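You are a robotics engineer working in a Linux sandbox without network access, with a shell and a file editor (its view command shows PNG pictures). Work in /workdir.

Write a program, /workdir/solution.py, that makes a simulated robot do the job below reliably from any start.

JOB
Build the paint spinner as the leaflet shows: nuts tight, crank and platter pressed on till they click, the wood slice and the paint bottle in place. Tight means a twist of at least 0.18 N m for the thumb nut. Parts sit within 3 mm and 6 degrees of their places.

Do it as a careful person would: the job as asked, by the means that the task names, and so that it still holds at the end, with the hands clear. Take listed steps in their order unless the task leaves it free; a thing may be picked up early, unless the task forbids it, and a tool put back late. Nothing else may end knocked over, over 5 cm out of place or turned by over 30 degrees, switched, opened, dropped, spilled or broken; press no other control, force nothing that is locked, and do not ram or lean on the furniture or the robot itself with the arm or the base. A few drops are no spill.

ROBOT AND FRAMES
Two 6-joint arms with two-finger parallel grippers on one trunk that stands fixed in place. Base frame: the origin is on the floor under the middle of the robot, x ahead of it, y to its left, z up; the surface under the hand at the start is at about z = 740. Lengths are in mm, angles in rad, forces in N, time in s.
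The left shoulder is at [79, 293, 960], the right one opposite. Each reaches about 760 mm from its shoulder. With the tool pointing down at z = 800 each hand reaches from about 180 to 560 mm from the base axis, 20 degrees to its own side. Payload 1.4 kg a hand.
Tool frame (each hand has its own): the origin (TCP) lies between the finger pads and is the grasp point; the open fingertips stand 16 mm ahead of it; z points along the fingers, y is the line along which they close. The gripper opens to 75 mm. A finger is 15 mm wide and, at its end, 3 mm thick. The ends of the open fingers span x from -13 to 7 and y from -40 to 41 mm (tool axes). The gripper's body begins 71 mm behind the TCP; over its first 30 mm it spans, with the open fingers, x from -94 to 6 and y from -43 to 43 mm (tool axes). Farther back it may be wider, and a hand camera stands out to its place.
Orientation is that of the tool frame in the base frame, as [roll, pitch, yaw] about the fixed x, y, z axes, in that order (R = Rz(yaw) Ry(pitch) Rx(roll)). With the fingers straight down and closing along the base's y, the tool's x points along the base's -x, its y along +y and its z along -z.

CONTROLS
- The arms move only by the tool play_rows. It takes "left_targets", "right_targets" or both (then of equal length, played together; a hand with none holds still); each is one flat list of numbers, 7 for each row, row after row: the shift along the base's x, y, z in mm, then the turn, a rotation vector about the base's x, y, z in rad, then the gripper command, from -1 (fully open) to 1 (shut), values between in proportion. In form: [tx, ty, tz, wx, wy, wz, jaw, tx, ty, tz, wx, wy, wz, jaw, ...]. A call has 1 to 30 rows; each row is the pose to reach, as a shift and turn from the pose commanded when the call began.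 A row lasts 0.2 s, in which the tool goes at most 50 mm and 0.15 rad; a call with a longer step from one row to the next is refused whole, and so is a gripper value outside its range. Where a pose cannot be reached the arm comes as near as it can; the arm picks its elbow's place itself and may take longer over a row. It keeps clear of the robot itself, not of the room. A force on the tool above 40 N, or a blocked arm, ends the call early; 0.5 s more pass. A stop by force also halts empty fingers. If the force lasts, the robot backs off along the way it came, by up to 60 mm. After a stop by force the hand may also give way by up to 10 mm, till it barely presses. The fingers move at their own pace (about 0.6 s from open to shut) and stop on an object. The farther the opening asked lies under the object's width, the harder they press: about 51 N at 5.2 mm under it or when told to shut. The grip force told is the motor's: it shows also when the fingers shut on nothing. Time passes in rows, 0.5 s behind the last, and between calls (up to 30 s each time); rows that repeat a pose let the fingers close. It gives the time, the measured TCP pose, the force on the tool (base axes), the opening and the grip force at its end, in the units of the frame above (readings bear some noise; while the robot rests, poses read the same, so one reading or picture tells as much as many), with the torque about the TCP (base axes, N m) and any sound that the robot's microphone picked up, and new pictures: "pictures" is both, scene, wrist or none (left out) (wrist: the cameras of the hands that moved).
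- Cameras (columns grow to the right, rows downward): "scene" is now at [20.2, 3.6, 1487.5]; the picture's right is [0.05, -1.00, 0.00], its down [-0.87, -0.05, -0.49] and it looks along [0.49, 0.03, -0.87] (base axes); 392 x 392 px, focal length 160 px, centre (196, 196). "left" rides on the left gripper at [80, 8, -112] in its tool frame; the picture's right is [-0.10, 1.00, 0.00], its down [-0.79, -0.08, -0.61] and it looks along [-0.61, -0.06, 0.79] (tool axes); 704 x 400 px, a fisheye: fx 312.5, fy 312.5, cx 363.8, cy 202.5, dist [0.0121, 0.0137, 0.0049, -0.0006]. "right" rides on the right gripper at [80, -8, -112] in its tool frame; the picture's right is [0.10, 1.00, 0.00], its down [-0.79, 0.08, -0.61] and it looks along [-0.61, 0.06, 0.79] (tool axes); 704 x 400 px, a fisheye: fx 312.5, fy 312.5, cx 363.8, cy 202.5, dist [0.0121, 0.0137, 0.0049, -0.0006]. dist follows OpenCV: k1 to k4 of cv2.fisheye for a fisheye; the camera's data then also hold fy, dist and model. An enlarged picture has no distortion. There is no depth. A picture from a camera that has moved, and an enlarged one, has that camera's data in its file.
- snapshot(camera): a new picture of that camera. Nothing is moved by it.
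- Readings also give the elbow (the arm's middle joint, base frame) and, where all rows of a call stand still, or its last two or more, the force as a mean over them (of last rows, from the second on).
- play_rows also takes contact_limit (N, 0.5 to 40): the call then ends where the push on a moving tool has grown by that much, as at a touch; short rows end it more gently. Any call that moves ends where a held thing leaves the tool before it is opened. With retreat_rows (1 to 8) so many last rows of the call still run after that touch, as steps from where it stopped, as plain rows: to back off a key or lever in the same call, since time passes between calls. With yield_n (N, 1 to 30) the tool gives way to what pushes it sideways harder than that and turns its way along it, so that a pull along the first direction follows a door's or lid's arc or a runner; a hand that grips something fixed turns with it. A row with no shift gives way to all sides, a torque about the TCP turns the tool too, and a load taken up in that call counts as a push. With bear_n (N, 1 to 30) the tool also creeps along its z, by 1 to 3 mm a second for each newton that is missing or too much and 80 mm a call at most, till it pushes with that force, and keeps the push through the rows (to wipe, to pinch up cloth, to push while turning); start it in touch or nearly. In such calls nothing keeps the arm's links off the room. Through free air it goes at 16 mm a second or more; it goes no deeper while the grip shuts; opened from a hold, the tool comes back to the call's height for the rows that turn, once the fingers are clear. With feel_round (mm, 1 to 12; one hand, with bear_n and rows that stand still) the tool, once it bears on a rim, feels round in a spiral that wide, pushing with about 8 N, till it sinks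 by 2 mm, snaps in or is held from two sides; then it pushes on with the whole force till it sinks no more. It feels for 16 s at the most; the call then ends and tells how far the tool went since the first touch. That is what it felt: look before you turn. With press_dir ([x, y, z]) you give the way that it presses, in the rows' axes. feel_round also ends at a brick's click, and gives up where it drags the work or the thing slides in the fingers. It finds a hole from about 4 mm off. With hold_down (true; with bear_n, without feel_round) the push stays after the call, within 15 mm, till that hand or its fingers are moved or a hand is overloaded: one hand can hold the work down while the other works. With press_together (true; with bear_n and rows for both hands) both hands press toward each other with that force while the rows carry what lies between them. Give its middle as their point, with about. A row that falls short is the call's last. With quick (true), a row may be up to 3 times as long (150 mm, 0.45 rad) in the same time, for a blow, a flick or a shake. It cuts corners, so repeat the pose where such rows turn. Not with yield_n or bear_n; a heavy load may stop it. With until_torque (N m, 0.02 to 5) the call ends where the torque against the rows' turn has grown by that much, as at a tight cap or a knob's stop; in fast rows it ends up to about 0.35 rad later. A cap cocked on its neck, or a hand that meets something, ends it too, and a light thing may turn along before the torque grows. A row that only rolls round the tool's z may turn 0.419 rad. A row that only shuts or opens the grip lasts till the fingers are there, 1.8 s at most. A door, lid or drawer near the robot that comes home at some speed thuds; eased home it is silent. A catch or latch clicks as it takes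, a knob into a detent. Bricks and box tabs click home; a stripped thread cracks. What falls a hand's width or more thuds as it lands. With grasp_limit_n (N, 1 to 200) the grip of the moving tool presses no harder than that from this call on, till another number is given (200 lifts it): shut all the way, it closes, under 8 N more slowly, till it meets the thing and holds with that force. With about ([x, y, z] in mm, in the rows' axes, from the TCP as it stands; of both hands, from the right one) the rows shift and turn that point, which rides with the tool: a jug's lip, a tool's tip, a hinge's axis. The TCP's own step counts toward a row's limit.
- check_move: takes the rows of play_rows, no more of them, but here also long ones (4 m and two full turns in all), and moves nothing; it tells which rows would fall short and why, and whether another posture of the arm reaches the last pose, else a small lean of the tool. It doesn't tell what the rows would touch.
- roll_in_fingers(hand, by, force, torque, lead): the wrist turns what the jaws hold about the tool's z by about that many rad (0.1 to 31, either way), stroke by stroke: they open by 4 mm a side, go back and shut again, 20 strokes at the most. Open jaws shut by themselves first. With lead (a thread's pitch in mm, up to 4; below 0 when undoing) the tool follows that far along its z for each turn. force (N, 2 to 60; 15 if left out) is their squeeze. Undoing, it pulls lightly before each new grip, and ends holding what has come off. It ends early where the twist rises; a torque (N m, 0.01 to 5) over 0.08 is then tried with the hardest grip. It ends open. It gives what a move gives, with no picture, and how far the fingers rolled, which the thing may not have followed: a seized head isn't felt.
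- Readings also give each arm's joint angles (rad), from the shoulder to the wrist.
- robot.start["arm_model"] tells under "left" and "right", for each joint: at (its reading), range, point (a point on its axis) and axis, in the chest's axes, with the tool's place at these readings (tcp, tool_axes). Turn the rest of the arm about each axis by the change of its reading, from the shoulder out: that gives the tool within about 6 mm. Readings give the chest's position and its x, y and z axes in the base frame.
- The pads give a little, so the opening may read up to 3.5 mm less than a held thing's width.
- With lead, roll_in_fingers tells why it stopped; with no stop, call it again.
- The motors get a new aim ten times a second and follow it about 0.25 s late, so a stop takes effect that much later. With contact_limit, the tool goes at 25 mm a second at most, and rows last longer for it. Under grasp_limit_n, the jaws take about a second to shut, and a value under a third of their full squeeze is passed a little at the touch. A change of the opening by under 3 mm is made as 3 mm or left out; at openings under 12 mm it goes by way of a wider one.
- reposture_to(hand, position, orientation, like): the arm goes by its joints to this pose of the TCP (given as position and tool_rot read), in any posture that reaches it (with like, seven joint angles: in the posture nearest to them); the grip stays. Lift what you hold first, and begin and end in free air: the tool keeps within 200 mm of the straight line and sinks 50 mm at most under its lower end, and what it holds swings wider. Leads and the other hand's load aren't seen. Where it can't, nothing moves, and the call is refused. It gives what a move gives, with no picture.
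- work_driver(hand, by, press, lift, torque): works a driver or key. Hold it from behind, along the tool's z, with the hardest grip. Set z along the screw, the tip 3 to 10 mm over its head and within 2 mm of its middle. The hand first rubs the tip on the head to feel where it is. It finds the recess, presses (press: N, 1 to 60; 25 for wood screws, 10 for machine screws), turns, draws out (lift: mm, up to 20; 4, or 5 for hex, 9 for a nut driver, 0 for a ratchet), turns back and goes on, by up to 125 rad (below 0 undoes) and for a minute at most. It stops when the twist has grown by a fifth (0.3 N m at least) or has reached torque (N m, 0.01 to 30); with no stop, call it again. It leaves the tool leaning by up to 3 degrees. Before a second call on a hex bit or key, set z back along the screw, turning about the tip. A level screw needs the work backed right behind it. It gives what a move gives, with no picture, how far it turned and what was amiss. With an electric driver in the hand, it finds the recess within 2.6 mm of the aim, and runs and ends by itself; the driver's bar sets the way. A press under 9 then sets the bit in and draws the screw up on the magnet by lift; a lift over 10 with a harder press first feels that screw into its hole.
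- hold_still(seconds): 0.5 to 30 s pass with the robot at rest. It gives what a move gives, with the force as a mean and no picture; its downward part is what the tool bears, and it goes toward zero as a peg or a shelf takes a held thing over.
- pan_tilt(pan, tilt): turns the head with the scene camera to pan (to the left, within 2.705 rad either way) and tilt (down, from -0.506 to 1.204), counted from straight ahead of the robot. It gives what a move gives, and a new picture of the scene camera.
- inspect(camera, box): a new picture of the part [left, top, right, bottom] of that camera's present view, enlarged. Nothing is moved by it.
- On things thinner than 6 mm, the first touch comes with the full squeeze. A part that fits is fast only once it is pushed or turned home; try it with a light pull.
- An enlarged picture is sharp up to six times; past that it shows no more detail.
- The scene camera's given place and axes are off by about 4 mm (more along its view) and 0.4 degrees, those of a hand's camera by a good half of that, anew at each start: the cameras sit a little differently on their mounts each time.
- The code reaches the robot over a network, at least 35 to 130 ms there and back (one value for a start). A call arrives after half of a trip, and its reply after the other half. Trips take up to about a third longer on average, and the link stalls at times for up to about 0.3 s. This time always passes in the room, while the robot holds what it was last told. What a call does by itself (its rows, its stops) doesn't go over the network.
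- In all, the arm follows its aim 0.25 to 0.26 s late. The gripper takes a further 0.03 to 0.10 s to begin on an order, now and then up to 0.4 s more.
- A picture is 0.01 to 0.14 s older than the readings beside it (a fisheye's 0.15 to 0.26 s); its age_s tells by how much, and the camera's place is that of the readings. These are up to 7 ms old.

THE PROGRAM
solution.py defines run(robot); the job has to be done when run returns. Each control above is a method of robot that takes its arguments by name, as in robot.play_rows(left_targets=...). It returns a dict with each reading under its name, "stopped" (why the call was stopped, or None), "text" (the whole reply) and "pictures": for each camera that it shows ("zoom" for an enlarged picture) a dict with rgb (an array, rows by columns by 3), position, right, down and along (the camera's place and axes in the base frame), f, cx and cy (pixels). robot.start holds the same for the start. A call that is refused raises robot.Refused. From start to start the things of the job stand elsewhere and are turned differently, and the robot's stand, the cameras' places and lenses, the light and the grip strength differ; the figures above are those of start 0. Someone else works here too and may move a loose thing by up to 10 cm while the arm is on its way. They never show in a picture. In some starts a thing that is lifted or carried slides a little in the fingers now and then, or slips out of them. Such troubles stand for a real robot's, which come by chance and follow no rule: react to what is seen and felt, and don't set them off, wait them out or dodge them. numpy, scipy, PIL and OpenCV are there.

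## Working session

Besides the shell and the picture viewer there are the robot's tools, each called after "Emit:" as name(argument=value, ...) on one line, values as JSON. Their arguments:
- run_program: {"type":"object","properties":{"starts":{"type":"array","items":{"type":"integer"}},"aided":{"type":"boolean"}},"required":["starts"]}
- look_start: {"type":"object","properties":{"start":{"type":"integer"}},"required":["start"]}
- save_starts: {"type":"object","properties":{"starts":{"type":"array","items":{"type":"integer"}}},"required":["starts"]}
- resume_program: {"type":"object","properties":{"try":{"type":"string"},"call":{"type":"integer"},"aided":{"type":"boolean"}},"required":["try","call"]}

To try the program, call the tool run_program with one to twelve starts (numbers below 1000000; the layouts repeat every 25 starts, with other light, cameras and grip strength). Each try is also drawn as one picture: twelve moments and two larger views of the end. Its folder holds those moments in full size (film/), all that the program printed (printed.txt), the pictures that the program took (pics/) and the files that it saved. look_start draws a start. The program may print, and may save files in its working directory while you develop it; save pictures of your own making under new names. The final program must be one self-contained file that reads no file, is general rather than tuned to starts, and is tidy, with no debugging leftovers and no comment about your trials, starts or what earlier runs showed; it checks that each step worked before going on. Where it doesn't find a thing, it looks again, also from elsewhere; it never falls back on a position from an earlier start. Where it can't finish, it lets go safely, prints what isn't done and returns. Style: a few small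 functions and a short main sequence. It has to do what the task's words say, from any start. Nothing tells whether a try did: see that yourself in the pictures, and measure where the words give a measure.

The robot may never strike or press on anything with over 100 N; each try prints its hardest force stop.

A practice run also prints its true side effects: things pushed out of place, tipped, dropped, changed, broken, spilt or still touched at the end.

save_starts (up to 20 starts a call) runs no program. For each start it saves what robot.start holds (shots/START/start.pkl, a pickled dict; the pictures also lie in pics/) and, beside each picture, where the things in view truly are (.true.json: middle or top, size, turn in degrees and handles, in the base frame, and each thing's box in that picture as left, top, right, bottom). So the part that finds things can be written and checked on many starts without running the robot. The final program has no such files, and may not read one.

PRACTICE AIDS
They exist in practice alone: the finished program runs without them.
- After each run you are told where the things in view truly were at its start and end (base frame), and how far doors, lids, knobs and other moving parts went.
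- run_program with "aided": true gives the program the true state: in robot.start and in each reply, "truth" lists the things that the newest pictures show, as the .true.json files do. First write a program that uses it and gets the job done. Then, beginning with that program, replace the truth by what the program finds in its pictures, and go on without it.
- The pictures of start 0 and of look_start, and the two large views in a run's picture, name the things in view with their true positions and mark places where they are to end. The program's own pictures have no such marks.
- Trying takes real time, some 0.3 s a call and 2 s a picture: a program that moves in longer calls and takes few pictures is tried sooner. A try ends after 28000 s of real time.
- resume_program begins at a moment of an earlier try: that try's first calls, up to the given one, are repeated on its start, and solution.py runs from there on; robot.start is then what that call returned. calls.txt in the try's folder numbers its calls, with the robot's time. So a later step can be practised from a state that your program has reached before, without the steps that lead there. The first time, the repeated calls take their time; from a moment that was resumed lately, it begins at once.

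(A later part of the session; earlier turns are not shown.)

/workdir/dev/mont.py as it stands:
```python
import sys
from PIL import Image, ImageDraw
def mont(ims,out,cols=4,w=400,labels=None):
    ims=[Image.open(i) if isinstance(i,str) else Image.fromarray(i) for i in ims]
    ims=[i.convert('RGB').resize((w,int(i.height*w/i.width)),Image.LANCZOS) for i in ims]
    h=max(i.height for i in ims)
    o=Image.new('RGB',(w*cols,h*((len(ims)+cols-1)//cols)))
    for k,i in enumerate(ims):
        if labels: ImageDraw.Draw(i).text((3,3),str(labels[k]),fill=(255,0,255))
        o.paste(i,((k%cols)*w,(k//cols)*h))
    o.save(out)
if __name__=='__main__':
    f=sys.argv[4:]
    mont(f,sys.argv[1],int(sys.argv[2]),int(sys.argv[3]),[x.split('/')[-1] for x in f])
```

```bash
cd /workdir; cat dev/src/f_survey.py dev/src/g_plan.py dev/src/h_bench.py
```

```text
# ---------------------------------------------------------------- finding the parts on the table

def colour_gap(logs):
    """Brightness and two colour differences, weighted by how steady each is."""
    return np.stack([logs[..., 1] / 1.5, logs[..., 0] - logs[..., 1], logs[..., 1] - logs[..., 2]], axis=-1)


def disc(radius):
    return cv2.getStructuringElement(cv2.MORPH_ELLIPSE, (2 * radius + 1,) * 2)


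class Survey:
    """What one map of the table shows."""

    COARSE = 3

    def __init__(self, table):
        self.table, self.directions = table, edge_directions(table.view, 1.0)
        self.logs = np.log(blur(table.rgb, 0.8) + 10)
        self.wood = np.median(self.logs[300:600, 400:1100], axis=(0, 1)) + 0 * self.logs
        for _ in range(2):
            small = blur(self.logs[::8, ::8].copy(), 10, self.wooden()[::8, ::8])
            self.wood = cv2.resize(small, self.logs.shape[1::-1])
        self.top = self.table_top()
        self.unclaimed = self.top.copy()

    def wooden(self):
        light, red, yellow = np.moveaxis(colour_gap(self.logs - self.wood), -1, 0)
        return (light > -0.27) & (light < 0.2) & (np.abs(red) < 0.15) & (yellow > -0.1) & (yellow < 0.6) & self.table.seen

    def table_top(self):
        wood = cv2.morphologyEx(self.wooden().astype(np.uint8), cv2.MORPH_CLOSE, disc(4))
        _, labels, stats, _ = cv2.connectedComponentsWithStats(cv2.morphologyEx(wood, cv2.MORPH_OPEN, disc(12)))
        wood = labels == 1 + stats[1:, cv2.CC_STAT_AREA].argmax()
        rows, columns = (np.flatnonzero(count > 0.4 * count.max()) for count in (wood.sum(axis=1), wood.sum(axis=0)))
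        top = np.zeros_like(wood)
        top[rows[0]:, columns[0]:columns[-1]] = True
        return top & self.table.seen

    def likeness(self, tint):
        expected = np.minimum(self.wood + tint, np.log(255))
        gap = (colour_gap(self.logs - expected) ** 2).sum(axis=2)
        return np.exp(-gap / (0.05 ** 2 + 0.2 * (colour_gap(np.array(tint)) ** 2).sum())).astype(np.float32)

    def candidates(self, kind, count, carried):
        """Poses at which the map has a patch of the kind's size, in its colour or those of the kinds that it carries."""
        layer, step = kind.shape.layers[0], self.COARSE
        like = np.max([self.likeness(shown.tint) for shown in {kind, *carried}], axis=0)
        like = cv2.blur(like * self.unclaimed, (step, step))[::step, ::step]
        half = int(kind.shape.radius / step) + 4
        turns = np.arange(0, 2 * np.pi, 5 * DEG) if kind.symmetry == 1 else [0.0]
        scores = []
        for turn in turns:
            inside = np.zeros((2 * half + 1,) * 2, np.float32)
            outline = (layer.loops[0] @ rot(-UP * turn)[:2, :2])[:, ::-1] / step + half
            cv2.fillPoly(inside, [np.int32(outline * 8)], 1, shift=3)
            around = cv2.dilate(inside, disc(3)) - inside
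            scores.append(cv2.filter2D(like, -1, inside / inside.sum() - 0.7 * around / around.sum()))
        best, which = np.max(scores, axis=0), np.argmax(scores, axis=0)
        for _ in range(count):
            row, column = np.unravel_index(best.argmax(), best.shape)
            if best[row, column] > 0.08:
                ray = self.table.grid[row * step, column * step] - self.table.eye
                x, y, _ = self.table.eye + ray * (1 + 0.7 * layer.high / ray[2])
                yield upright(x, y, TABLE_Z, turns[which[row, column]]), best[row, column]
            cv2.circle(best, (int(column), int(row)), half - 2, 0, -1)

    def find(self, kind, count, shape, carried=()):
        """Up to count things of a kind, the clearest first."""
        step, turns = 2.5 / shape.radius, turns_of(kind)
        if kind.symmetry == 1:
            turns = [flip + turn * step for flip in (0, np.pi) for turn in range(-13, 14) if kind is CRANK or abs(turn) < 7]
        found = []
        for frame, colour in self.candidates(kind, count and count + (3 if 20 < shape.radius < 150 else 12), carried):
            score, frame = search(self.table.view, shape, frame, 20 if carried else 9, turns, directions=self.directions)
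            frame, share = refine([self.table.view], shape, frame, ON_TABLE)
            if min(score, share) > 0.35:
                found.append((score + share + 0.5 * colour, frame))
            if kind is BASE and score > 0.55:
                break
        things = []
        for _, frame in sorted(found, key=lambda entry: -entry[0]):
            if len(things) < count and all(apart(frame, thing.frame) > shape.radius for thing in things):
                things.append(Thing(kind, frame, shape))
                self.unclaimed &= self.table.view.without(things, 2).free > 0
        return things

    def leaflet(self):
        """The leaflet at the back of the table as a wall, unless it stands beyond the map."""
        light, _, yellow = np.moveaxis(colour_gap(self.logs - self.wood), -1, 0)
        paper = (light > 0.05) & (yellow < -0.17) & self.unclaimed & (cv2.erode(np.uint8(self.top), disc(15)) > 0)
        paper = cv2.morphologyEx(np.uint8(paper), cv2.MORPH_CLOSE, disc(5))
        count, labels, stats, _ = cv2.connectedComponentsWithStats(cv2.morphologyEx(paper, cv2.MORPH_OPEN, disc(2)))
        wide = [k for k in range(1, count) if stats[k, cv2.CC_STAT_WIDTH] > 140]
        if not wide:
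            return []
        points = np.argwhere(np.isin(labels, wide)) + self.table.ORIGIN
        outline = cv2.convexHull(np.int32(np.vstack([points, points + (60, 0)])))[:, 0].astype(float)
        middle = outline.mean(axis=0)
        return [Thing(None, upright(*middle, TABLE_Z), Shape(Layer(0, 300, outline - middle)))]


def turns_of(kind):
    """Turns to try for a thing whose yaw matters only through its teeth."""
    return np.arange(-3, 3) / 6 * 2 * np.pi / kind.symmetry if kind.symmetry > 1 else [0.0]


# ---------------------------------------------------------------- planning who grips what, and how

TILTS = np.array([-12, 0, 10, 20, 30, 39, 47, 50, 53, 55, 60]) * DEG
STEEP = 48 * DEG
RELAY_COST = 4.0


@dataclass
class Carry:
    """One arm takes a thing, with the tool at grip in the thing's frame, from one pose to another."""
    cost: float
    arm: Arm = None
    number: int = 0
    pinch: Pinch = None
    grip: np.ndarray = None
    start: np.ndarray = None
    end: np.ndarray = None
    to_seat: bool = False


def grips_of(kind):
    """Poses of the tool in the thing's frame, their tilts and their pinches. A steep grip reaches for a far thing:
    it takes it short of its middle, and high enough to keep the camera off the table."""
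    grips = []
    for pinch, tilt in itertools.product(kind.pinches, TILTS):
        height, short = pinch.height - 7.5 * min(tilt, 0), 6 - 7.7 * tilt
        if tilt > STEEP:
            height, short = max(height, 7 + 88 * np.sin(tilt) - 114 * np.cos(tilt)), 3 + 0.12 * pinch.width
            if kind.symmetry == 1 or height > kind.shape.height - 6:
                continue
        for turn in pinch.turns:
            rotation, lowest = tool_rotation(turn, tilt), [*pinch.at, height] - rot(UP * turn)[:, 0] * short
            grips.append((pose(lowest - rotation @ [FINGER[0, 1], 0, FINGER[0, 0]], rotation), tilt, pinch))
    return map(np.array, zip(*grips))


def reach_costs(arms, tools, rise, spare=1.0):
    """For each arm, the cost of working at these tool poses and up to rise above them."""
    low = tools.reshape(-1, 4, 4)
    costs = []
    for arm in arms:
        joints, stretch = arm.joints(low)
        fine = arm.reaches(low, spare) & arm.reaches(pose(UP * rise) @ low, spare) & arm.clears_trunk(low)
        fine &= (np.abs(joints[5]) < 1.9) & (np.abs(joints[4]) < 1.0) & (joints[3] > -1.3)
        cost = 0.25 * joints[5] ** 2 + (np.maximum(stretch - 480, 0) / 25) ** 2 + np.maximum(stretch - 502, 0)
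        costs.append(np.where(fine, cost, np.inf))
    return np.reshape(costs, (2, *tools.shape[:-2]))


def clearances(tools, width, things):
    """How near the hand comes to any of the things at each tool pose; the fingertips may skim a surface."""
    points = hand_points(width) @ tools[:, :3, :3].transpose(0, 2, 1) + tools[:, None, :3, 3]
    points[..., 2] = np.maximum(points[..., 2], points[..., 2].min(axis=1, keepdims=True) + 6)
    gaps = np.full(points.shape[:2], 15.0)
    for thing in things:
        if np.linalg.norm(tools[0, :2, 3] - thing.frame[:2, 3]) < thing.shape.radius + 280:
            local = apply(inv(thing.frame), points)
            near = (np.hypot(local[..., 0], local[..., 1]) < thing.shape.radius + 15) & (local[..., 2] < thing.shape.height + 15)
            gaps[near] = np.min([gaps[near]] + [layer.gap(local[near]) for layer in thing.shape.layers], axis=0)
    return gaps.min(axis=1)


class Holds:
    """The cost of each arm's each grip on a thing at one pose, and the turn of the thing that goes with it.
    The hand has to reach up to rise above it; a tilt of lean costs 1."""

    def __init__(self, arms, kind, frame, obstacles, rise=30, lean=0.7, spare=1.0):
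        self.arms, (self.grips, tilts, self.pinches), frames = arms, grips_of(kind), kind.alike(frame)
        tools = frames @ self.grips[:, None]
        costs = reach_costs(arms, tools, rise, spare) + ((tilts / lean) ** 2 + 2 * (tilts > STEEP))[:, None]
        gaps = np.zeros(costs.shape[1:])
        for pinch in kind.pinches:
            usable = (costs.min(axis=0) < 50) & (self.pinches == pinch)[:, None]
            if usable.any():
                gaps[usable] = clearances(tools[usable], pinch.opening, obstacles)
        costs += np.where(gaps > 2, 6 / np.maximum(gaps, 2), np.inf)
        self.costs, self.frames = costs.min(axis=2), frames[costs.argmin(axis=2)]
        self.costs += 1.5 * (self.pinches != kind.pinches[0])
        self.costs += [[0.7 * arm.misses[kind, number] for number in range(len(tilts))] for arm in arms]

    def carry_to(self, other):
        costs = self.costs + other.costs
        side, k = best = np.unravel_index(costs.argmin(), costs.shape)
        return Carry(costs[best], self.arms[side], k, self.pinches[k], self.grips[k], self.frames[best], other.frames[best])


def room_at(table, top, obstacles, shape, frames):
    """How far a shape at each of these poses stays from the obstacles and the table's edge."""
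    free = np.uint8(top)
    for thing in obstacles:
        cv2.fillConvexPoly(free, cv2.convexHull(np.int32(table.cell(apply(thing.frame, thing.shape.hull))[:, ::-1])), 0)
    cells = table.cell(shape.footprint() @ frames[:, :3, :3].transpose(0, 2, 1) + frames[:, None, :3, 3])
    return cv2.distanceTransform(free, cv2.DIST_L2, 5)[cells[..., 0], cells[..., 1]].min(axis=1)


def table_poses(xs, ys, yaws):
    turns = np.array([upright(0, 0, 0, yaw) for yaw in yaws])
    return (np.array([upright(x, y, TABLE_Z) for x in xs for y in ys])[:, None] @ turns).reshape(-1, 4, 4)


def plan_relay(bench, thing, here, seated, keep_out=()):
    """Carry a thing to a free spot from where it goes on to its seat most easily."""
    kind, others = thing.kind, bench.others(thing)
    yaws = yaw_of(thing.frame) + np.arange(24 if kind.symmetry == 1 else 1) * 15 * DEG
    spots = table_poses(np.arange(200, 640, 20), np.arange(-540, 541, 30), yaws)
    room = room_at(bench.table, bench.top, others + list(keep_out), thing.shape, spots)
    spots, room = spots[room > 14], room[room > 14]
    extra = 25 / room + np.linalg.norm(spots[:, :2, 3] - thing.frame[:2, 3], axis=1) / 500
    grips, tilts, _ = grips_of(kind)
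    rough = reach_costs(bench.arms, kind.alike(spots)[:, None, ::3] @ grips[:, None], 30).min(axis=3) + (tilts / 0.7) ** 2
    first, second = ((rough + holds.costs[:, None]).min(axis=(0, 2)) for holds in (here, seated))
    carries = []
    for k in np.argsort(first + np.minimum(second, 3 * RELAY_COST) + extra)[:12]:
        there = Holds(bench.arms, kind, spots[k], others + list(keep_out))
        carries.append(here.carry_to(there))
        carries[-1].cost += min(there.carry_to(seated).cost, 3 * RELAY_COST) + extra[k] + RELAY_COST
    return min(carries, key=lambda carry: carry.cost, default=Carry(np.inf))


def plan_carry(bench, thing, seat):
    """Straight to the seat where that is easy, else by way of the table."""
    here = Holds(bench.arms, thing.kind, thing.frame, bench.things, 10, spare=0.1)
    seated = Holds(bench.arms, thing.kind, bench.base.frame @ seat.frame(), bench.others(thing), seat.entry + 15, 0.25)
    direct = here.carry_to(seated)
    direct.to_seat = True
    if direct.cost < seated.costs.min() + RELAY_COST + 3:
        return direct
    return min(direct, plan_relay(bench, thing, here, seated), key=lambda carry: carry.cost)


def sweep(start, end):
    """Poses on the way between two poses on the table."""
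    turn = wrap(yaw_of(end) - yaw_of(start))
    return [upright(*(start[:3, 3] + part * (end[:3, 3] - start[:3, 3])), yaw_of(start) + part * turn)
            for part in np.linspace(0, 1, 6)]


def board_gaps(frames, thing):
    points = apply(thing.frame, thing.shape.footprint())
    return np.array([BASE.shape.layers[0].gap(apply(inv(frame), points)).min() for frame in frames])


def in_the_way(bench, site):
    """The things that the base would come too near on its way to a site."""
    frames, found = sweep(bench.base.frame, site), []
    for thing in bench.others(bench.base):
        if min(apart(frame, thing.frame) for frame in frames) < BASE.shape.radius + thing.shape.radius + 20:
            gaps = board_gaps(frames, thing)
            if gaps[1:].min() < min(19, gaps[0] - 1):
                found.append(thing)
    return found


def strain(arms, sites):
    """How hard the pins of a base at these poses are to reach."""
    total = 0
    for x in STUDS + AXLES:
        pins = (sites @ [x, ROW_Y, 0, 1])[:, :2]
        reach = np.min([np.linalg.norm(pins - (SHOULDER[arm.side] + arm.slip)[:2], axis=1) for arm in arms], axis=0)
        total += (np.maximum(reach - 450, 0) / 8 if x in STUDS else np.maximum(reach - 480, 0) / 35) ** 2
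    return total


def plan_site(bench):
    """Where the base is best built on: where it stands, or near by once some things are out of the way."""
    base = bench.base.frame
    sites = table_poses(base[0, 3] + np.arange(-240, 1, 10), base[1, 3] + np.arange(-160, 161, 20),
                        yaw_of(base) + np.arange(-9, 10) * 10 * DEG)
    sites = sites[(room_at(bench.table, bench.top, [], BASE.shape, sites) > 10) & (strain(bench.arms, sites) < 6)]
    corners = BASE.shape.layers[0].hull[::6]
    best = strain(bench.arms, base[None])[0], base
    costs = [RELAY_COST + np.linalg.norm(apply(site, corners) - apply(base, corners), axis=1).max() / 80 for site in sites]
    for cost, k in sorted(zip(costs + strain(bench.arms, sites), range(len(sites))))[:400]:
        if cost < best[0]:
            cost += sum(RELAY_COST / 2 if thing.kind else np.inf for thing in in_the_way(bench, sites[k]))
            best = min(best, (cost, sites[k]), key=lambda entry: entry[0])
    return best[1]


# ---------------------------------------------------------------- the robot at its table

NEAR_TABLE = (2.0, 2.0, 0.1, 1e-3, 1e-3, 0.05)
IN_HAND = (2.0, 0.3, 2.0, 0.02, 0.1, 0.02)    # between its pads a thing can slide and swing


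class Bench:
    """The robot, the table and where the things on it are believed to be."""

    def __init__(self, robot):
        self.robot, self.state = robot, robot.start
        self.arms = [Arm(self, side) for side in SHOULDER]
        self.base, self.steps = Thing(BASE, np.eye(4), BASE.shape), leaflet_steps()
        self.things, self.mounted, self.parked, self.scene_error = [], [], set(), np.zeros(6)
        self.clicked = False

    def call(self, control, **arguments):
        try:
            reply = getattr(self.robot, control)(**arguments)
        except self.robot.Refused as refusal:
            raise Failure(f"{control} was refused: {refusal}") from None
        if "left_position" in reply:
            self.state = reply
        self.clicked |= any(sound in str(reply.get("heard")) for sound in ("snap", "click"))
        return reply

    def others(self, thing):
        return [other for other in self.things if other is not thing]

    def unfitted(self, kind):
        return kind.count - sum(seat.kind is kind for seat in self.mounted)

    def count_in(self, thing, seat):
        """From now on the thing is a part of the base."""
        self.mounted.append(seat)
        self.things = self.others(thing)
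        self.base.shape = assembly(self.mounted)

    def travel(self, arm, target):
        """Up, across and down, clear of all that stands near the way."""
        here, needed = arm.tool(), 0.0
        way = np.linspace(here[:2, 3], target[:2, 3], 12)
        for thing in self.others(arm.held):
            if thing.kind and np.linalg.norm(way - thing.frame[:2, 3], axis=1).min() < thing.shape.radius + 140:
                needed = max(needed, thing.shape.height)
        points = np.vstack([hand_points(75)] + ([apply(arm.grasp, arm.held.shape.hull)] if arm.held else []))
        ends = [shifted(end, UP * max(0, TABLE_Z + needed + 22 - apply(end, points)[:, 2].min())) for end in (here, target)]
        arm.move(*ends, target)

    def park(self, arm):
        if arm not in self.parked:
            sign = np.sign(SHOULDER[arm.side][1])
            self.travel(arm, pose((200, 540 * sign, 960), tool_rotation(0.9 * sign, 0)))
            self.parked.add(arm)

    def make_way_for(self, arm):
        self.park(self.arms[arm is self.arms[0]])
        self.parked.discard(arm)

    def scene_pictures(self):
        """Enlarged pictures that cover the table."""
        for arm in self.arms:
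            self.park(arm)
        whole = View(self.call("pan_tilt", pan=0.0, tilt=1.0)["pictures"]["scene"])
        (_, far), (_, near), (left, _), (right, _) = whole.project(
            [(870, 0, TABLE_Z), (190, 0, TABLE_Z), (400, 660, TABLE_Z), (400, -660, TABLE_Z)])
        return [View(self.call("inspect", camera="scene", box=[u, v, u + 76, v + 76])["pictures"]["zoom"])
                for v in np.arange(far, near - 10, 68) for u in np.linspace(max(0, left), min(392, right) - 76, 5)]

    def map_table(self, views, kinds):
        self.table = TableMap([view.nudged(self.scene_error) for view in views])
        survey = Survey(self.table)
        bases = survey.find(BASE, 1, self.base.shape, [seat.kind for seat in self.steps if seat.tried])
        if not bases:
            raise Failure("the base is not to be seen")
        self.base, self.top = bases[0], survey.top
        self.things = bases + [thing for kind in kinds for thing in survey.find(kind, self.unfitted(kind), kind.shape)]
        self.things += survey.leaflet()
        self.table.learn_grain(cv2.erode(np.uint8(survey.unclaimed & survey.wooden()), disc(3)) > 0)

    def calibrate(self):
        """Measure the scene camera's tilt and height, and then each arm's error, by the hands' first pictures."""
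        def located():
            starts = [(arm, arm.first_view.without(self.things, 4)) for arm in self.arms]
            return {arm: view for arm, view in starts if self.table.locate(view, 30) is not None}

        views, self.scene_error = self.scene_pictures(), np.zeros(6)
        self.map_table(views, ())
        starts = list(located().values())
        self.scene_error = np.r_[0, 0, 0, self.table.tilt_error(starts) if starts else (0, 0), 0]
        self.map_table(views, ())
        frame, _ = refine([self.table.view], BASE.shape, self.base.frame, (4, 4, 6, 1e-6, 1e-6, 0.02), windows=(1.5, 1, 1, 1))
        self.scene_error[2] = TABLE_Z - frame[2, 3]
        self.map_table(views, KINDS[1:])
        for arm, view in located().items():
            arm.learn(view.frame, arm.first_reading)
            note("start error", arm.side, arm.slip, arm.twist[3:] / DEG)  # dbg
        note("scene error", len(starts), self.scene_error[2], self.scene_error[3:5] / DEG)  # dbg

    def survey(self):
        """Find all things anew."""
        self.map_table(self.scene_pictures(), KINDS[1:])
        note("survey", len(self.things), self.base.frame[:2, 3], yaw_of(self.base.frame) / DEG)  # dbg

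    def look(self, arm, *subjects):
        """The hand camera's picture, placed by the table's grain, and an enlarged one round these points."""
        self.call("hold_still", seconds=0.5)
        wide = arm.picture()
        if arm.held:
            arm.held.frame = arm.tool() @ arm.grasp
        bare = wide.without(self.things, 4)
        if any(self.table.locate(bare, reach) is not None for reach in (12, 30)):
            arm.learn(bare.frame, arm.reading())
            wide.frame = bare.frame
            note("  fix", wide.call, self.table.quality, arm.slip, arm.twist[3:] / DEG)  # dbg
        else: note("  NO FIX", wide.call)  # dbg
        if arm.held:
            arm.held.frame = arm.tool() @ arm.grasp
            subjects += (apply(arm.held.frame, arm.held.shape.hull),)
        limit = np.array(wide.rgb.shape[1::-1]) - 1
        pixels = np.clip(wide.project(np.vstack(subjects)), 0, limit)
        low, high = pixels.min(axis=0), pixels.max(axis=0)
        size = np.clip((high - low).max() + 36, 120, limit[1])
        corner = np.clip((low + high - size) / 2, 0, limit - size)
        return wide, arm.picture([*corner, *(corner + size)])

    def find_again(self, arm, thing, views, reach, screens=()):
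        """Bring the pose of a thing on the table up to date."""
        others = [other for other in self.others(thing) if apart(other.frame, thing.frame) < 180] + list(screens)
        turns = np.arange(-2, 3) * 2.0 / thing.shape.radius if thing.kind.symmetry == 1 else turns_of(thing.kind)
        _, frame = search(views[0], thing.shape, thing.frame, reach, turns, others)
        frame, share = refine(views, thing.shape, frame, NEAR_TABLE, others)
        if thing.kind is not BASE:
            frame, share = refine(views[1:], thing.shape, frame, NEAR_TABLE, others, (0.8, 0.6))
        note("  see", thing.kind.name, frame[:3, 3] - thing.frame[:3, 3], wrap(yaw_of(frame) - yaw_of(thing.frame)) / DEG, "ev%.2f" % evidence(views, thing.shape, frame, others), share)  # dbg
        shot(views, thing.shape, frame, others, share)  # dbg
        if evidence(views, thing.shape, frame, others) < thing.kind.least:
            raise Failure(f"the {thing.kind.name} is not where it was")
        thing.frame = frame

    def check_grasp(self, arm, views):
        """Bring the pose of the held thing in the hand up to date."""
        view = copy.copy(views[1])
        view.frame = arm.mount
        grasp, share = refine([view], arm.held.shape, arm.grasp, IN_HAND, windows=(0.8, 0.6, 0.6))
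        slid = refine([view], arm.held.shape, arm.grasp, IN_HAND, windows=(3, 2, 1.2, 0.8, 0.6))
        if slid[1] > share + 0.05:
            grasp, share = slid
        note("  grasp", grasp[:3, 3] - arm.grasp[:3, 3], rotvec(grasp[:3, :3] @ arm.grasp[:3, :3].T) / DEG, share, arm.told("width"))  # dbg
        shot(views, arm.held.shape, arm.tool() @ grasp, (), share)  # dbg
        if share < 0.4:
            raise Failure(f"the {arm.held.kind.name} is not in the hand as it was")
        arm.grasp, arm.held.frame = grasp, arm.tool() @ grasp
```

```bash
cd /workdir; cat dev/src/i_hand.py; cat dev/devlog.py dev/build.sh dev/t_plan.py dev/ed.py
```

```text
# ---------------------------------------------------------------- handling

STROKE = 2.5      # turn of a nut between two grips
TIGHT = 0.3       # twist to be read on a nut, the wrist's friction included
SLANT = 12 * DEG  # of a socket as it is set on its hub
TRIES = 7


def outline(thing):
    return apply(thing.frame, thing.shape.hull)


def raised(frame, height):
    return shifted(frame, UP * height)


def pick(bench, arm, thing, carry):
    kind, thing.frame, arm.pinch, arm.opening = thing.kind, carry.start, carry.pinch, carry.pinch.opening
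    clear = max(30, thing.shape.height - carry.pinch.height + 20)
    bench.travel(arm, raised(thing.frame @ carry.grip, clear))
    bench.find_again(arm, thing, bench.look(arm, outline(thing)), 14)
    arm.settle(raised(thing.frame @ carry.grip, clear - 8), 3, 6)
    arm.move(raised(thing.frame @ carry.grip, 10), step=8)
    bench.find_again(arm, thing, bench.look(arm, outline(thing)), 4)
    arm.settle(raised(thing.frame @ carry.grip, -1), 2.2, 2)
    arm.set_jaw(0, grasp_limit_n=20 if kind is BOTTLE else 200)
    note(" width", arm.told("width"), arm.told("gripper_force"), arm.told("contact_force"))  # dbg
    if not arm.holds():
        raise Failure(f"the fingers missed the {kind.name}")
    bench.find_again(arm, thing, bench.look(arm, outline(thing)), 6)
    arm.held, arm.grasp, arm.source = thing, inv(arm.tool()) @ thing.frame, thing.frame
    note(" picked", (arm.grasp @ carry.grip)[:3, 3], rotvec((arm.grasp @ carry.grip)[:3, :3]) / DEG)  # dbg


def let_go(arm):
    """Open the fingers and draw them up, clear of the thing."""
    thing, arm.held = arm.held, None
    thing.frame = arm.tool() @ arm.grasp
    arm.start_from_here()
    arm.set_jaw(arm.pinch.opening)
    arm.move(raised(arm.tool(), max(26, thing.shape.height - arm.pinch.height + 12)), step=10)


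def put_down(bench, arm, frame):
    thing, unloaded = arm.held, arm.sag
    if thing.kind is BASE:
        arm.settle(raised(arm.tool(), 16), 6, 4)
        arm.move(raised(frame, 16) @ inv(arm.grasp), step=15)
        bench.look(arm)
    else:
        bench.travel(arm, raised(frame, 25) @ inv(arm.grasp))
        with suppress(Failure):
            bench.check_grasp(arm, bench.look(arm))
    arm.settle(raised(frame, 14) @ inv(arm.grasp), 3, 5)
    arm.sag = unloaded
    arm.move(raised(frame, -6) @ inv(arm.grasp), step=3)
    let_go(arm)
    thing.frame = upright(*thing.frame[:2, 3], TABLE_Z, yaw_of(thing.frame))
    bench.find_again(arm, thing, bench.look(arm, outline(thing)), 10)


def meshing_yaw(bench, arm, seat, views):
    """The nearest turn of the held gear at which its teeth fall between those of the gear before it."""
    before = bench.mounted[-1]
    frame, _ = locate_on_seat(bench, before, views, [arm.held])
    before.yaw = yaw_of(frame)
    teeth = seat.kind.symmetry
    return seat.yaw + wrap((np.pi - before.kind.symmetry * before.yaw) / teeth - seat.yaw, 2 * np.pi / teeth)


def locate_on_seat(bench, seat, views, others=(), heights=(0,)):
    """The pose, on the base, of a part that should be on its seat, and the evidence for it."""
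    shape, others, found = seat.kind.shape, [Thing(BASE, bench.base.frame, BASE.shape), *others], []
    for height in heights:
        _, frame = search(views[1], shape, raised(bench.base.frame @ seat.frame(), height), 0, turns_of(seat.kind), others)
        found.append(refine(views[1:], shape, frame, (0.2, 0.2, 3, 0.02, 0.02, 0.05), others))
    frame, share = max(found, key=lambda entry: entry[1])
    shot(views, shape, frame, others, share)  # dbg
    return inv(bench.base.frame) @ frame, evidence(views, shape, frame, others)


def look_at_seat(bench, arm, seat, heights):
    """The pose, on the base, of the part on a seat, at one of about these heights; None if it is not there."""
    views = bench.look(arm, apply(bench.base.frame @ seat.frame(), seat.kind.shape.hull))
    bench.find_again(arm, bench.base, views, 10, [Thing(None, bench.base.frame @ seat.frame(), seat.kind.shape)])
    frame, seen = locate_on_seat(bench, seat, views, heights=heights)
    note(" SEATED", seat.kind.name, frame[:3, 3] - (seat.x, seat.y, seat.z), lean_of(frame) / DEG, wrap(yaw_of(frame) - seat.yaw) / DEG, seen)  # dbg
    return frame if seen > seat.kind.least else None


def sits_well(seat, frame):
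    return frame is not None and abs(frame[2, 3] - seat.z - seat.rise) < 2.5 and lean_of(frame) < 4 * DEG


def update_rise(bench, arm, seat):
    """Measure how far a part that is being screwed or pressed on still stands over its place."""
    frame = look_at_seat(bench, arm, seat, (0, -2))
    if frame is None:
        raise Failure(f"the {seat.kind.name} is not to be seen on its seat")
    seat.rise, seat.yaw = frame[2, 3] - seat.z, yaw_of(frame)
    bench.base.shape = assembly(bench.mounted)


def hover(bench, arm, seat):
    """Bring the held part right over its seat, just clear of the pin. Returns the seat's pose."""
    height = seat.entry + 22
    bench.travel(arm, raised(bench.base.frame @ seat.frame(), height) @ inv(arm.grasp))
    for reach in (14, 3, 3, 3):
        views = bench.look(arm, apply(bench.base.frame @ seat.frame(), [[0, 0, 0]]))
        bench.check_grasp(arm, views)
        bench.find_again(arm, bench.base, views, reach)
        if seat.kind in GEARS[1:]:
            seat.yaw = meshing_yaw(bench, arm, seat, views)
        target = bench.base.frame @ seat.frame()
        miss = inv(target) @ arm.held.frame
        note(" hover", miss[:3, 3] - UP * seat.entry, rotvec(miss[:3, :3]) / DEG)  # dbg
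        if reach == 3 and np.linalg.norm(miss[:2, 3]) < 1.5 and lean_of(miss) < 1.2 * DEG:
            break
        arm.settle(raised(target, seat.entry + 7) @ inv(arm.grasp), 1.2, 4)
    return target


def offset_from(arm, target):
    return (arm.tool() @ arm.grasp - target)[:3, 3]


def slant_on(bench, arm, target, entry):
    """Tip a held socket so that its low side takes the hub's edge, draw it up against that and stand it upright."""
    def at(slant, forward, height, side=0.0):
        place = target[:3, 3] + forward * ahead + side * across + height * UP
        return pose(place, rot(np.cross(ahead, UP) * slant) @ target[:3, :3]) @ inv(arm.grasp)

    across = unit(arm.tool()[:3, 1] * [1, 1, 0])
    choices = []
    for ahead in np.cross(across, UP) * [[1], [-1]]:
        tools = np.array([at(SLANT, 0, entry), at(SLANT, 12, entry)])
        gap = clearances(tools, arm.pinch.width, bench.others(arm.held)).min()
        choices.append((min(gap, 6) - 20 * (~arm.reaches(tools, 0.5)).any() - 3 * (~arm.clears_trunk(tools)).any(), ahead))
    ahead = max(choices, key=lambda choice: choice[0])[1]
    arm.settle(at(SLANT, -2.5, entry + 7), 1.2, 3)
    arm.move(at(SLANT, -2.5, entry - 12), step=3)
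    note("  slant", ahead, offset_from(arm, target), arm.told("contact_force"))  # dbg
    arm.move(*(at(SLANT, forward, entry - 12, 1.5 * (-1) ** forward) for forward in range(-2, 13)), step=4, pause=False)
    note("  drawn", offset_from(arm, target), arm.told("contact_force"))  # dbg
    arm.move(at(-SLANT / 5, 6, -9), at(0, 0, -8), step=2)
    note("  stood", offset_from(arm, target), arm.told("contact_force"))  # dbg


def sink(arm, target, entry, slack=1.5):
    """Lower the held part onto a pose under light pressure. Where it lands on the rim, lift it and aim off;
    where it catches, circle."""
    def at(height, shift):
        return shifted(target, (*shift, height)) @ inv(arm.grasp)

    aim, pecks = np.zeros(2), 0
    while (before := offset_from(arm, target)[2]) > slack:
        arm.move(at(max(min(before - 13, entry - 9), -8), aim), step=3)
        *miss, height = offset_from(arm, target)
        note("  sink", offset_from(arm, target), arm.told("contact_force"))  # dbg
        if height > max(slack, entry - 3) and pecks < 2:
            aim, pecks = aim - 0.8 * np.array(miss), pecks + 1
            arm.move(at(entry + 6, aim), step=4)
            note("  peck", offset_from(arm, target), arm.told("contact_force"))  # dbg
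        elif height > max(slack, before - 2):
            turns = np.arange(1, 25) * np.pi / 4
            spiral = (1.5 + 0.2 * turns)[:, None] * np.c_[np.cos(turns), np.sin(turns)] + aim - miss
            arm.move(*(at(height - 10, point) for point in spiral), at(height - 10, aim), pause=False)
            note("  circled", offset_from(arm, target), arm.told("contact_force"))  # dbg
            if offset_from(arm, target)[2] > height - 2:
                break


def mount(bench, arm, seat):
    thing, seat.tried = arm.held, True
    for number in range(6):
        target = hover(bench, arm, seat)
        if seat.kind in (CRANK, PLATTER) and number % 3 < 2:
            slant_on(bench, arm, target, seat.entry)
        else:
            sink(arm, target, seat.entry)
        if offset_from(arm, target)[2] < min(2.5, seat.entry / 2):
            break
        arm.start_from_here()
        arm.move(raised(arm.tool(), 15), step=5)
    else:
        raise Failure(f"the {seat.kind.name} does not go onto its seat")
    let_go(arm)
    frame = look_at_seat(bench, arm, seat, (0, 3))
    if not sits_well(seat, frame):
        raise Failure(f"the {seat.kind.name} does not sit well")
    seat.yaw = yaw_of(frame)
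    bench.count_in(thing, seat)


def work_place(bench, kind, frame, lean):
    """The arm that works best at a pose on the base, and its tool's pose from there."""
    holds = Holds(bench.arms, kind, bench.base.frame @ frame, bench.others(bench.base) + [Thing(
        None, bench.base.frame, assembly([seat for seat in bench.mounted if seat.kind is not kind]))], 25, lean)
    carry = holds.carry_to(holds)
    if not np.isfinite(carry.cost):
        raise Failure(f"no arm reaches the {kind.name}")
    bench.make_way_for(carry.arm)
    note("WORK", kind.name, carry.arm.side, np.arccos(-carry.grip[2, 2]) / DEG, carry.cost)  # dbg
    return carry.arm, inv(bench.base.frame @ frame) @ carry.start @ carry.grip


def twist_home(arm):
    """Turn the gripped nut on by small steps; True once it has held against the full twist twice running."""
    start, firm = arm.tool(), 0
    for turn in np.arange(1, 13) * 0.03:
        arm.move(start @ upright(0, 0, 0, turn))
        note("  turn", turn / DEG, rotvec((inv(start) @ arm.tool())[:3, :3]) / DEG, np.array(arm.told("moment")) * 10, arm.told("contact_force"))  # dbg
        firm = firm + 1 if arm.told("moment")[2] > TIGHT else 0
        if firm >= 2 and turn > 0.13:
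            return True
    return False


def tighten(bench, seat):
    """Screw a nut down, stroke by stroke, till it is tight."""
    def at(turn, height=0.0):
        return bench.base.frame @ upright(seat.x, seat.y, seat.z + seat.rise + height, turn) @ grip

    arm, grip = work_place(bench, NUT, upright(seat.x, seat.y, seat.z + seat.rise), 0.01)
    arm.pinch, tight = NUT.pinches[0], False
    arm.opening = arm.pinch.opening
    bench.travel(arm, at(STROKE / 2, 20))
    for stroke in range(26):
        if tight or stroke % 3 == 0:
            update_rise(bench, arm, seat)
        if tight and seat.rise < 1.5:
            arm.move(at(STROKE / 2, 25), step=10)
            return
        arm.settle(at(STROKE / 2), 1.8, 2.5)
        arm.set_jaw(0, grasp_limit_n=200)
        note("  stroke", arm.told("width"), (inv(at(STROKE / 2)) @ arm.tool())[:3, 3], arm.told("contact_force"), np.array(arm.told("moment")) * 10)  # dbg
        if not arm.holds():
            raise Failure("the fingers missed the thumb nut")
        try:
            arm.move(at(-STROKE / 2, -3), step=5 if seat.rise < 2 else 10, pause=False, until_torque=TIGHT)
            tight = False
        except Stopped:
            tight = twist_home(arm)
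        note("  stroked", tight, arm.told("width"), rotvec((inv(at(0)) @ arm.tool())[:3, :3]) / DEG, (inv(at(0)) @ arm.tool())[:3, 3], arm.told("contact_force"), np.array(arm.told("moment")) * 10)  # dbg
        arm.start_from_here()
        arm.set_jaw(arm.pinch.opening)
        arm.move(at(STROKE / 2, 3), step=10)
    raise Failure("the thumb nut does not come tight")


def press_home(bench, seat):
    """Push on the middle of a part with the shut fingers, harder and harder, till it clicks."""
    def at(shift):
        return shifted(bench.base.frame @ top @ tip, shift)

    top = upright(seat.x, seat.y, seat.z + seat.rise + (19 if seat.kind is CRANK else 16.5))
    arm, tip = work_place(bench, PUSH_POINT, top, 0.25)
    arm.opening = 0
    bench.travel(arm, at(28 * UP))
    update_rise(bench, arm, seat)
    arm.settle(at(6 * UP), 1.5, 3)
    push = -10 * UP
    while push[2] > -110 and not bench.clicked:
        arm.move(at(push), step=3)
        force = np.array(arm.told("contact_force"))
        note("  press", push, (arm.tool() - at(0))[:3, 3], rotvec((inv(at(0)) @ arm.tool())[:3, :3]) / DEG, force, arm.told("moment"))  # dbg
        push += [*(0.9 * force[:2]), -np.clip(34 - force[2], 2, 9)]
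    arm.move(at(0), at(28 * UP), step=10)
    update_rise(bench, arm, seat)
    if not bench.clicked:
        raise Failure(f"the {seat.kind.name} has not clicked")


def carry_out(bench, thing, carry, seat=None):
    if not np.isfinite(carry.cost):
        raise Failure(f"no arm can take the {thing.kind.name} there")
    note("CARRY", thing.kind.name, carry.arm.side, np.arccos(-carry.grip[2, 2]) / DEG, carry.to_seat, carry.start[:2, 3], carry.end[:2, 3], carry.cost)  # dbg
    arm = carry.arm
    bench.make_way_for(arm)
    arm.misses[thing.kind, carry.number] += 1
    pick(bench, arm, thing, carry)
    if carry.to_seat:
        seat.yaw = yaw_of(inv(bench.base.frame) @ carry.end)
        mount(bench, arm, seat)
    else:
        put_down(bench, arm, carry.end)
    arm.misses[thing.kind, carry.number] -= 1


def place_base(bench):
    site = plan_site(bench)
    if site is bench.base.frame:
        return
    keep_out = [Thing(None, frame, BASE.shape) for frame in sweep(bench.base.frame, site)]
    for thing in in_the_way(bench, site):
        seat = next(seat for seat in bench.steps if seat.kind is thing.kind)
        here = Holds(bench.arms, thing.kind, thing.frame, bench.things)
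        seated = Holds(bench.arms, thing.kind, site @ seat.frame(), [], seat.entry + 15, 0.25)
        carry_out(bench, thing, plan_relay(bench, thing, here, seated, keep_out))
    here = Holds(bench.arms, BASE, bench.base.frame, bench.things)
    carry_out(bench, bench.base, here.carry_to(Holds(bench.arms, BASE, site, bench.others(bench.base))))
    bench.survey()


def left_on_seat(bench, seat):
    """The part that an earlier try may have left on or over its seat."""
    top = upright(seat.x, seat.y, max(seat.z + seat.entry + seat.kind.shape.height, bench.base.shape.height))
    arm, tip = work_place(bench, PUSH_POINT, top, 0.25)
    arm.opening = 75
    bench.travel(arm, raised(bench.base.frame @ top @ tip, 15))
    frame = look_at_seat(bench, arm, seat, np.arange(0, seat.entry + 2, 2.5))
    return None if frame is None else Thing(seat.kind, bench.base.frame @ frame, seat.kind.shape)


def fit_part(bench, seat):
    """Bring a part to its seat, by way of the table where one grip does not do."""
    things = [thing for thing in bench.things if thing.kind is seat.kind]
    if seat.tried and len(things) < seat.kind.count and (thing := left_on_seat(bench, seat)):
        if sits_well(seat, inv(bench.base.frame) @ thing.frame):
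            seat.yaw = yaw_of(inv(bench.base.frame) @ thing.frame)
            return bench.count_in(thing, seat)
        things = [thing]
        bench.things.append(thing)
    if not things:
        raise Failure(f"no {seat.kind.name} is to be seen")
    for _ in range(4):
        carry, thing = min(((plan_carry(bench, thing, seat), thing) for thing in things), key=lambda plan: plan[0].cost)
        carry_out(bench, thing, carry, seat)
        if carry.to_seat:
            return None
    raise Failure(f"the {seat.kind.name} does not come within reach of its seat")


def back_off(bench):
    """Put back or let go of what a hand holds, and lift it clear."""
    for arm in set(bench.arms) - bench.parked:
        arm.start_from_here()
        if arm.held and arm.holds():
            arm.move(raised(arm.tool(), 10 if arm.held.kind is BASE else 30), step=5)
            put_down(bench, arm, arm.source)
        else:
            arm.held = None
            arm.set_jaw(max(arm.opening, min(75, arm.told("width") + 14)))
            arm.move(raised(arm.tool(), 40), step=8)


def attempt(bench, step, *arguments):
    """Carry out a step; after a setback, free the hands, look round and begin it anew."""
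    for number in range(1, TRIES + 1):
        try:
            if number > 1:
                note("RETRY", number)  # dbg
                back_off(bench)
                bench.survey()
            return step(bench, *arguments)
        except Failure as failure:
            print(f"Setback: {failure}")
            note("SETBACK", failure)  # dbg
            if number == TRIES:
                raise


def build(bench):
    if not RESUME:  # dbg
        attempt(bench, Bench.calibrate)
        attempt(bench, place_base)
    if RESUME and bench.mounted and bench.mounted[-1].rise > 1.5: attempt(bench, tighten if bench.mounted[-1].kind is NUT else press_home, bench.mounted[-1])  # dbg
    for seat in bench.steps[len(bench.mounted):]:
        checkpoint(bench, bench.steps)  # dbg
        bench.clicked = False
        attempt(bench, fit_part, seat)
        if seat.rise:
            checkpoint(bench, bench.steps)  # dbg
            attempt(bench, tighten if seat.kind is NUT else press_home, seat)


def run(robot):
    if RESUME: bench = resumed(robot)  # dbg
    else:  # dbg
        bench = Bench(robot)
    try:
        build(bench)
        print("The paint spinner is built.")
    except Failure as failure:
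        missing = ", ".join(seat.kind.name for seat in bench.steps if seat not in bench.mounted)
        print(f"Not finished: {failure}. Not fitted: {missing}.")
        with suppress(Failure):
            back_off(bench)
    for arm in bench.arms:
        with suppress(Failure):
            bench.park(arm)
    final_pictures(bench)  # dbg


# ==== development only
import pickle as _pickle, time as _time, traceback as _tb, os as _os
np.set_printoptions(precision=1, suppress=True, linewidth=170)
NOTES, SHOTS = [], []


def note(*a):
    line = " ".join("%.2f" % x if isinstance(x, float) else str(x) for x in a).replace("np.int64", "")
    open("notes.txt", "a").write("%4d %s\n" % (len(LOGGED.log) - 1, line))


def shot(views, shape, frame, others, share):
    out = []
    for v in views:
        p, _ = shape.edges(frame, v, others, 1.0)
        out.append((v.call, v.frame, np.float32(v.project(apply(frame, p)))))
    SHOTS.append((out, frame, share))


def checkpoint(bench, steps):
    bench.call("hold_still", seconds=0.5)
    arms = [{k: v for k, v in vars(a).items() if k not in ("bench", "first_view", "misses")} for a in bench.arms]
    import copy as _c
    NOTES.append(_c.deepcopy(dict(arms=arms, parked=[a in bench.parked for a in bench.arms], scene_error=bench.scene_error, yaws=[s.yaw for s in steps], rises=[s.rise for s in steps],
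                                  done=len(bench.mounted), key=_key(bench.state), call=len(LOGGED.log) - 1 + OFFSET[0])))
    note("CHECKPOINT", len(bench.mounted), "resume call", len(LOGGED.log) - 1 + OFFSET[0])


def final_pictures(bench):
    try: bench.survey()
    except Failure as e: note("FINAL SURVEY", e)


def _key(state):
    return np.r_[state["left_position"], state["right_position"], state["left_tool_rot"], state["right_tool_rot"], state["time_s"] / 20]


RESUME, OFFSET = False, [0]


def resumed(robot):
    import glob
    found = [c for f in glob.glob("/workdir/runs/*/ckpt.pkl") for c in _pickle.load(open(f, "rb"))]
    c = min(found, key=lambda c: np.abs(c["key"] - _key(robot.start)).sum())
    OFFSET[0] = c["call"]
    note("RESUMED", c["done"], np.abs(c["key"] - _key(robot.start)).sum())
    bench, steps = Bench.__new__(Bench), leaflet_steps()
    bench.robot, bench.state, bench.arms = robot, robot.start, []
    for d in c["arms"]:
        a = Arm.__new__(Arm); vars(a).update(d); a.bench = bench; a.misses = Counter(); bench.arms.append(a)
    bench.base, bench.things, bench.mounted, bench.scene_error = Thing(BASE, np.eye(4), BASE.shape), [], [], c["scene_error"]
    bench.parked = {a for a, p in zip(bench.arms, c["parked"]) if p}
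    bench.clicked, bench.steps = False, steps
    for s, y in zip(steps, c["yaws"]): s.yaw = y
    for s, y in zip(steps[:c["done"]], c.get("rises", [0] * 20)): s.rise = y
    for a in bench.arms: a.sag = np.r_[a.sag, 0, 0, 0][:6]
    for s in steps[:c["done"]]: bench.count_in(None, s); s.tried = True
    bench.things = [Thing(BASE, upright(450, 0, TABLE_Z), Shape(Layer(0, 100, circle(400))))]
    bench.survey()
    return bench


class _Logged:
    def __init__(self, robot):
        self._robot, self.start, self.Refused = robot, robot.start, robot.Refused
        self.log = [("start", {}, self._strip(robot.start), 0)]

    def _strip(self, r):
        r = dict(r)
        r["pictures"] = {k: {a: b for a, b in p.items() if a != "rgb"} for k, p in r.get("pictures", {}).items()}
        return r

    def __getattr__(self, name):
        def call(**k):
            try:
                r = getattr(self._robot, name)(**k)
            except self.Refused as e:
                self.log.append((name, k, {"refused": str(e)}, _time.time()))
                raise
            self.log.append((name, k, self._strip(r), _time.time()))
            odd = [l for l in r["text"].split("\n") if not l.startswith(("time_s", "left", "right", "chest", "head", "taken", "truth")) and name not in ("inspect", "snapshot", "pan_tilt")]
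            if odd: note("  TEXT", " | ".join(odd)[:400])
            return r
        return call


_run = run


def run(robot):
    global LOGGED, RESUME
    RESUME = robot.start["time_s"] > 5
    LOGGED = _Logged(robot)
    t = _time.time()
    try:
        _run(LOGGED)
    except Exception:
        print(_tb.format_exc()[-700:]); note(_tb.format_exc())
    finally:
        _pickle.dump((LOGGED.log, NOTES), open("log.pkl", "wb"))
        _pickle.dump(NOTES, open("ckpt.pkl", "wb"))
        _pickle.dump(SHOTS, open("shots.pkl", "wb"))
        print("real time %.0f, cpu %.0f" % (_time.time() - t, _time.process_time()))
#!/bin/sh
cd /workdir; cat dev/src/*.py "$@" dev/devlog.py > solution.py; python3 -c "import solution"; python3 -m pyflakes solution.py 2>/dev/null | head
exec(open('dev/lib.py').read())
import json,os
SLIP=float(os.environ.get('SLIP',0))
NAMES={'spinner base':'base','thick washer':'washer','spacer sleeve':'sleeve','gear cover':'cover','bare wood slice':'wood slice','paint dropper bottle':'paint bottle'}
class FB:
    def others(s,t): return [x for x in s.things if x is not t]
def load(n):
    T=[]
    for f in glob.glob(f'shots/{n}/pics/*.true.json'):
        for t in json.load(open(f))['things']:
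            if not any(t['centre']==u['centre'] for u in T): T.append(t)
    B=FB(); B.things=[]
    for t in T:
        k=[k for k in KINDS if k.name==NAMES.get(t['name'],t['name'])][0]
        B.things.append(Thing(k,upright(*t['centre'][:2],TABLE_Z,t['yaw']*DEG)@pose((-11*(k is CRANK),0,0)),k.shape))
    B.arms=[]
    for sd in SHOULDER:
        a=Arm.__new__(Arm); a.side=sd; a.misses=Counter(); a.slip=np.array([SLIP,0,0.]); a.twist=np.r_[0,0,0,SLIP/240,0,0]; B.arms.append(a)
    B.base=[t for t in B.things if t.kind is BASE][0]
    st=pickle.load(open(f'shots/{n}/start.pkl','rb')); B.table=TableMap([View(st['pictures']['scene'])])
    S=Survey(B.table); w=S.wooden()[:,300:1200].mean(axis=1); edge=np.flatnonzero(w>0.3)[0]
    edge=min(edge,min(apply(t.frame,t.shape.hull)[:,0].min() for t in B.things)-110)
    B.top=np.zeros(B.table.SHAPE,bool); B.top[int(edge):650,200:1320]=True; B.edge=edge+100
    return B
def show(B,im,col):
    for t in B.things:
        for l in t.shape.layers: cv2.polylines(im,[np.int32(B.table.cell(apply(t.frame,l.hull[:len(l.hull)//2]))[:,::-1])],True,col,2)
def tilt(c): return round(np.arccos(-c.grip[2,2])/DEG)
if __name__=='__main__':
  ims=[]
  for n in map(int,sys.argv[1:]):
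    t0=time.time(); B=load(n); out=[f'{n} edge {B.edge:.0f}:']; im=np.dstack([B.top*60]*3).astype(np.uint8); show(B,im,(255,255,255))
    steps=leaflet_steps(); site=plan_site(B)
    if site is not B.base.frame:
        ko=[Thing(None,f,BASE.shape) for f in sweep(B.base.frame,site)]
        for t in in_the_way(B,site):
            seat=[s for s in steps if s.kind is t.kind][0]
            c=plan_relay(B,t,Holds(B.arms,t.kind,t.frame,B.things),Holds(B.arms,t.kind,site@seat.frame(),[],seat.entry+15,.25),ko)
            out.append(f'aside {t.kind.name.split()[-1]} {c.arm and c.arm.side[0]}{c.arm and tilt(c)}({c.cost:.0f})')
            if c.arm: t.frame=c.end
        c=Holds(B.arms,BASE,B.base.frame,B.things).carry_to(Holds(B.arms,BASE,site,B.others(B.base)))
        out.append(f'base {site[:2,3]-B.base.frame[:2,3]} {wrap(yaw_of(site)-yaw_of(B.base.frame))/DEG:.0f} {c.arm.side[0]}{tilt(c)}({c.cost:.0f})'); B.base.frame=site
        show(B,im,(0,255,0))
    for s in steps:
        w=''
        for k in range(5):
            c=[(plan_carry(B,t,s),t) for t in B.things if t.kind is s.kind]
            if not c: w='?'; break
            c,t=min(c,key=lambda e:e[0].cost)
            w+=f'{c.arm and c.arm.side[0]}{c.arm and tilt(c)}'+(f'({c.cost:.0f})' if c.cost>12 else '')
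            if c.to_seat or not np.isfinite(c.cost): B.things.remove(t); break
            t.frame=c.end; w+='>'; cv2.polylines(im,[cv2.convexHull(np.int32(B.table.cell(apply(t.frame,t.shape.hull))[:,::-1]))],True,(255,0,0),2)
        B.base.shape=Shape(*B.base.shape.layers,*(l.moved(s.frame()) for l in s.kind.shape.layers))
        out.append(s.kind.name.split()[-1][:3]+':'+w)
    print(*out,f'[{time.time()-t0:.0f}s]',flush=True); ims.append(im[::-1,::-1][150:,150:-150])
  mont(ims,f'/tmp/o{sys.argv[1]}.png',3,600,sys.argv[1:])
import glob
def rep(old,new,count=1):
    hits=[f for f in sorted(glob.glob('/workdir/dev/src/*.py')) if old in open(f).read()]
    assert len(hits)==1,(old[:60],hits)
    s=open(hits[0]).read(); assert count==0 or s.count(old)==count,(old[:60],s.count(old))
    open(hits[0],'w').write(s.replace(old,new))
def redef(start,end,new):
    hits=[f for f in sorted(glob.glob('/workdir/dev/src/*.py')) if start in open(f).read()]
    assert len(hits)==1,(start,hits)
    s=open(hits[0]).read(); a=s.index(start); b=s.index(end,a+1) if end else len(s)
    open(hits[0],'w').write(s[:a]+new+s[b:])
```

```bash
cd /workdir; cat dev/lib.py; (SLIP=5 python3 dev/t_plan.py 14 &  SLIP=0 python3 dev/t_plan.py 14 > /tmp/a.txt; wait; cat /tmp/a.txt)
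```

```text
import sys,pickle,glob,time
sys.path.insert(0,'/workdir/dev')
for _f in sorted(glob.glob('/workdir/dev/src/*.py')): exec(compile(open(_f).read(),_f,'exec'))
from mont import mont
from replay import Fake
np.set_printoptions(precision=2,suppress=True,linewidth=170)
def grid_pic(view,T,ua,va,ur,vr,s=4,w=0,step=10):
    """rectify on the plane of frame T spanned by axes ua (right), va (down)"""
    U,V=np.meshgrid(np.arange(ur[0],ur[1],np.sign(ur[1]-ur[0])/s),np.arange(vr[0],vr[1],np.sign(vr[1]-vr[0])/s))
    P=np.full(U.shape+(3,),float(w)); P[...,ua]=U; P[...,va]=V
    im=view.sample(view.rgb,view.project(apply(T,P))).copy()
    for k in range(int(min(ur))//step*step,int(max(ur))+1,step):
        c=int(abs(k-ur[0])*s); im[:,c:c+1]=im[:,c:c+1]*.6+(np.array([100,0,0]) if k==0 else np.array([0,100,100])); cv2.putText(im,str(k),(c+1,10),0,.3,(255,255,0))
    for k in range(int(min(vr))//step*step,int(max(vr))+1,step):
        c=int(abs(k-vr[0])*s); im[c:c+1]=im[c:c+1]*.6+(np.array([100,0,0]) if k==0 else np.array([0,100,100])); cv2.putText(im,str(k),(1,c+10),0,.3,(255,255,0))
    return im
def draw(view,shape,frame,im=None,col=(255,0,255),others=(),k=1,spacing=1.0):
    if im is None: im=cv2.resize(view.rgb,None,fx=k,fy=k,interpolation=cv2.INTER_CUBIC)
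    p,t=shape.edges(frame,view,others,spacing)
    if len(p):
        for u in (view.project(apply(frame,p))+.5)*k-.5: cv2.circle(im,tuple(np.int32(u*8)),8,col,-1,cv2.LINE_AA,3)
    return im
def save(im,f='/tmp/o.png'): cv2.imwrite(f,np.clip(im,0,255).astype(np.uint8)[...,::-1])
def tiles_of(F):
    out=[]
    for i,e in enumerate(F.log):
        if e[0]=='inspect' and e[1]['camera']=='scene': out.append(View(F.pic(i)))
        elif out: break
    return out
def note(*a): pass
class LOGGED: log=[0]
def shot(*a): pass
def checkpoint(*a): pass
14 edge 261: base [-10. -80.] 0 l10(1) was:r10 was:l10 was:l47>l0 gea:l12 gea:l47>l0 gea:l20 sle:l30 sle:l0 cov:l0>l10 nut:r0 nut:l30 cra:l12(inf) gua:r20 pla:? sli:r30 bot:r0>l10 [9s]
14 edge 261: base [-10. -80.] 0 l10(1) was:r10 was:l10 was:l47>l0 gea:l12 gea:l47>l0 gea:l20 sle:l30 sle:l0 cov:l0>l10 nut:r0 nut:l30 cra:l12(inf) gua:r20 pla:? sli:r30 bot:r0>l10 [10s]
```

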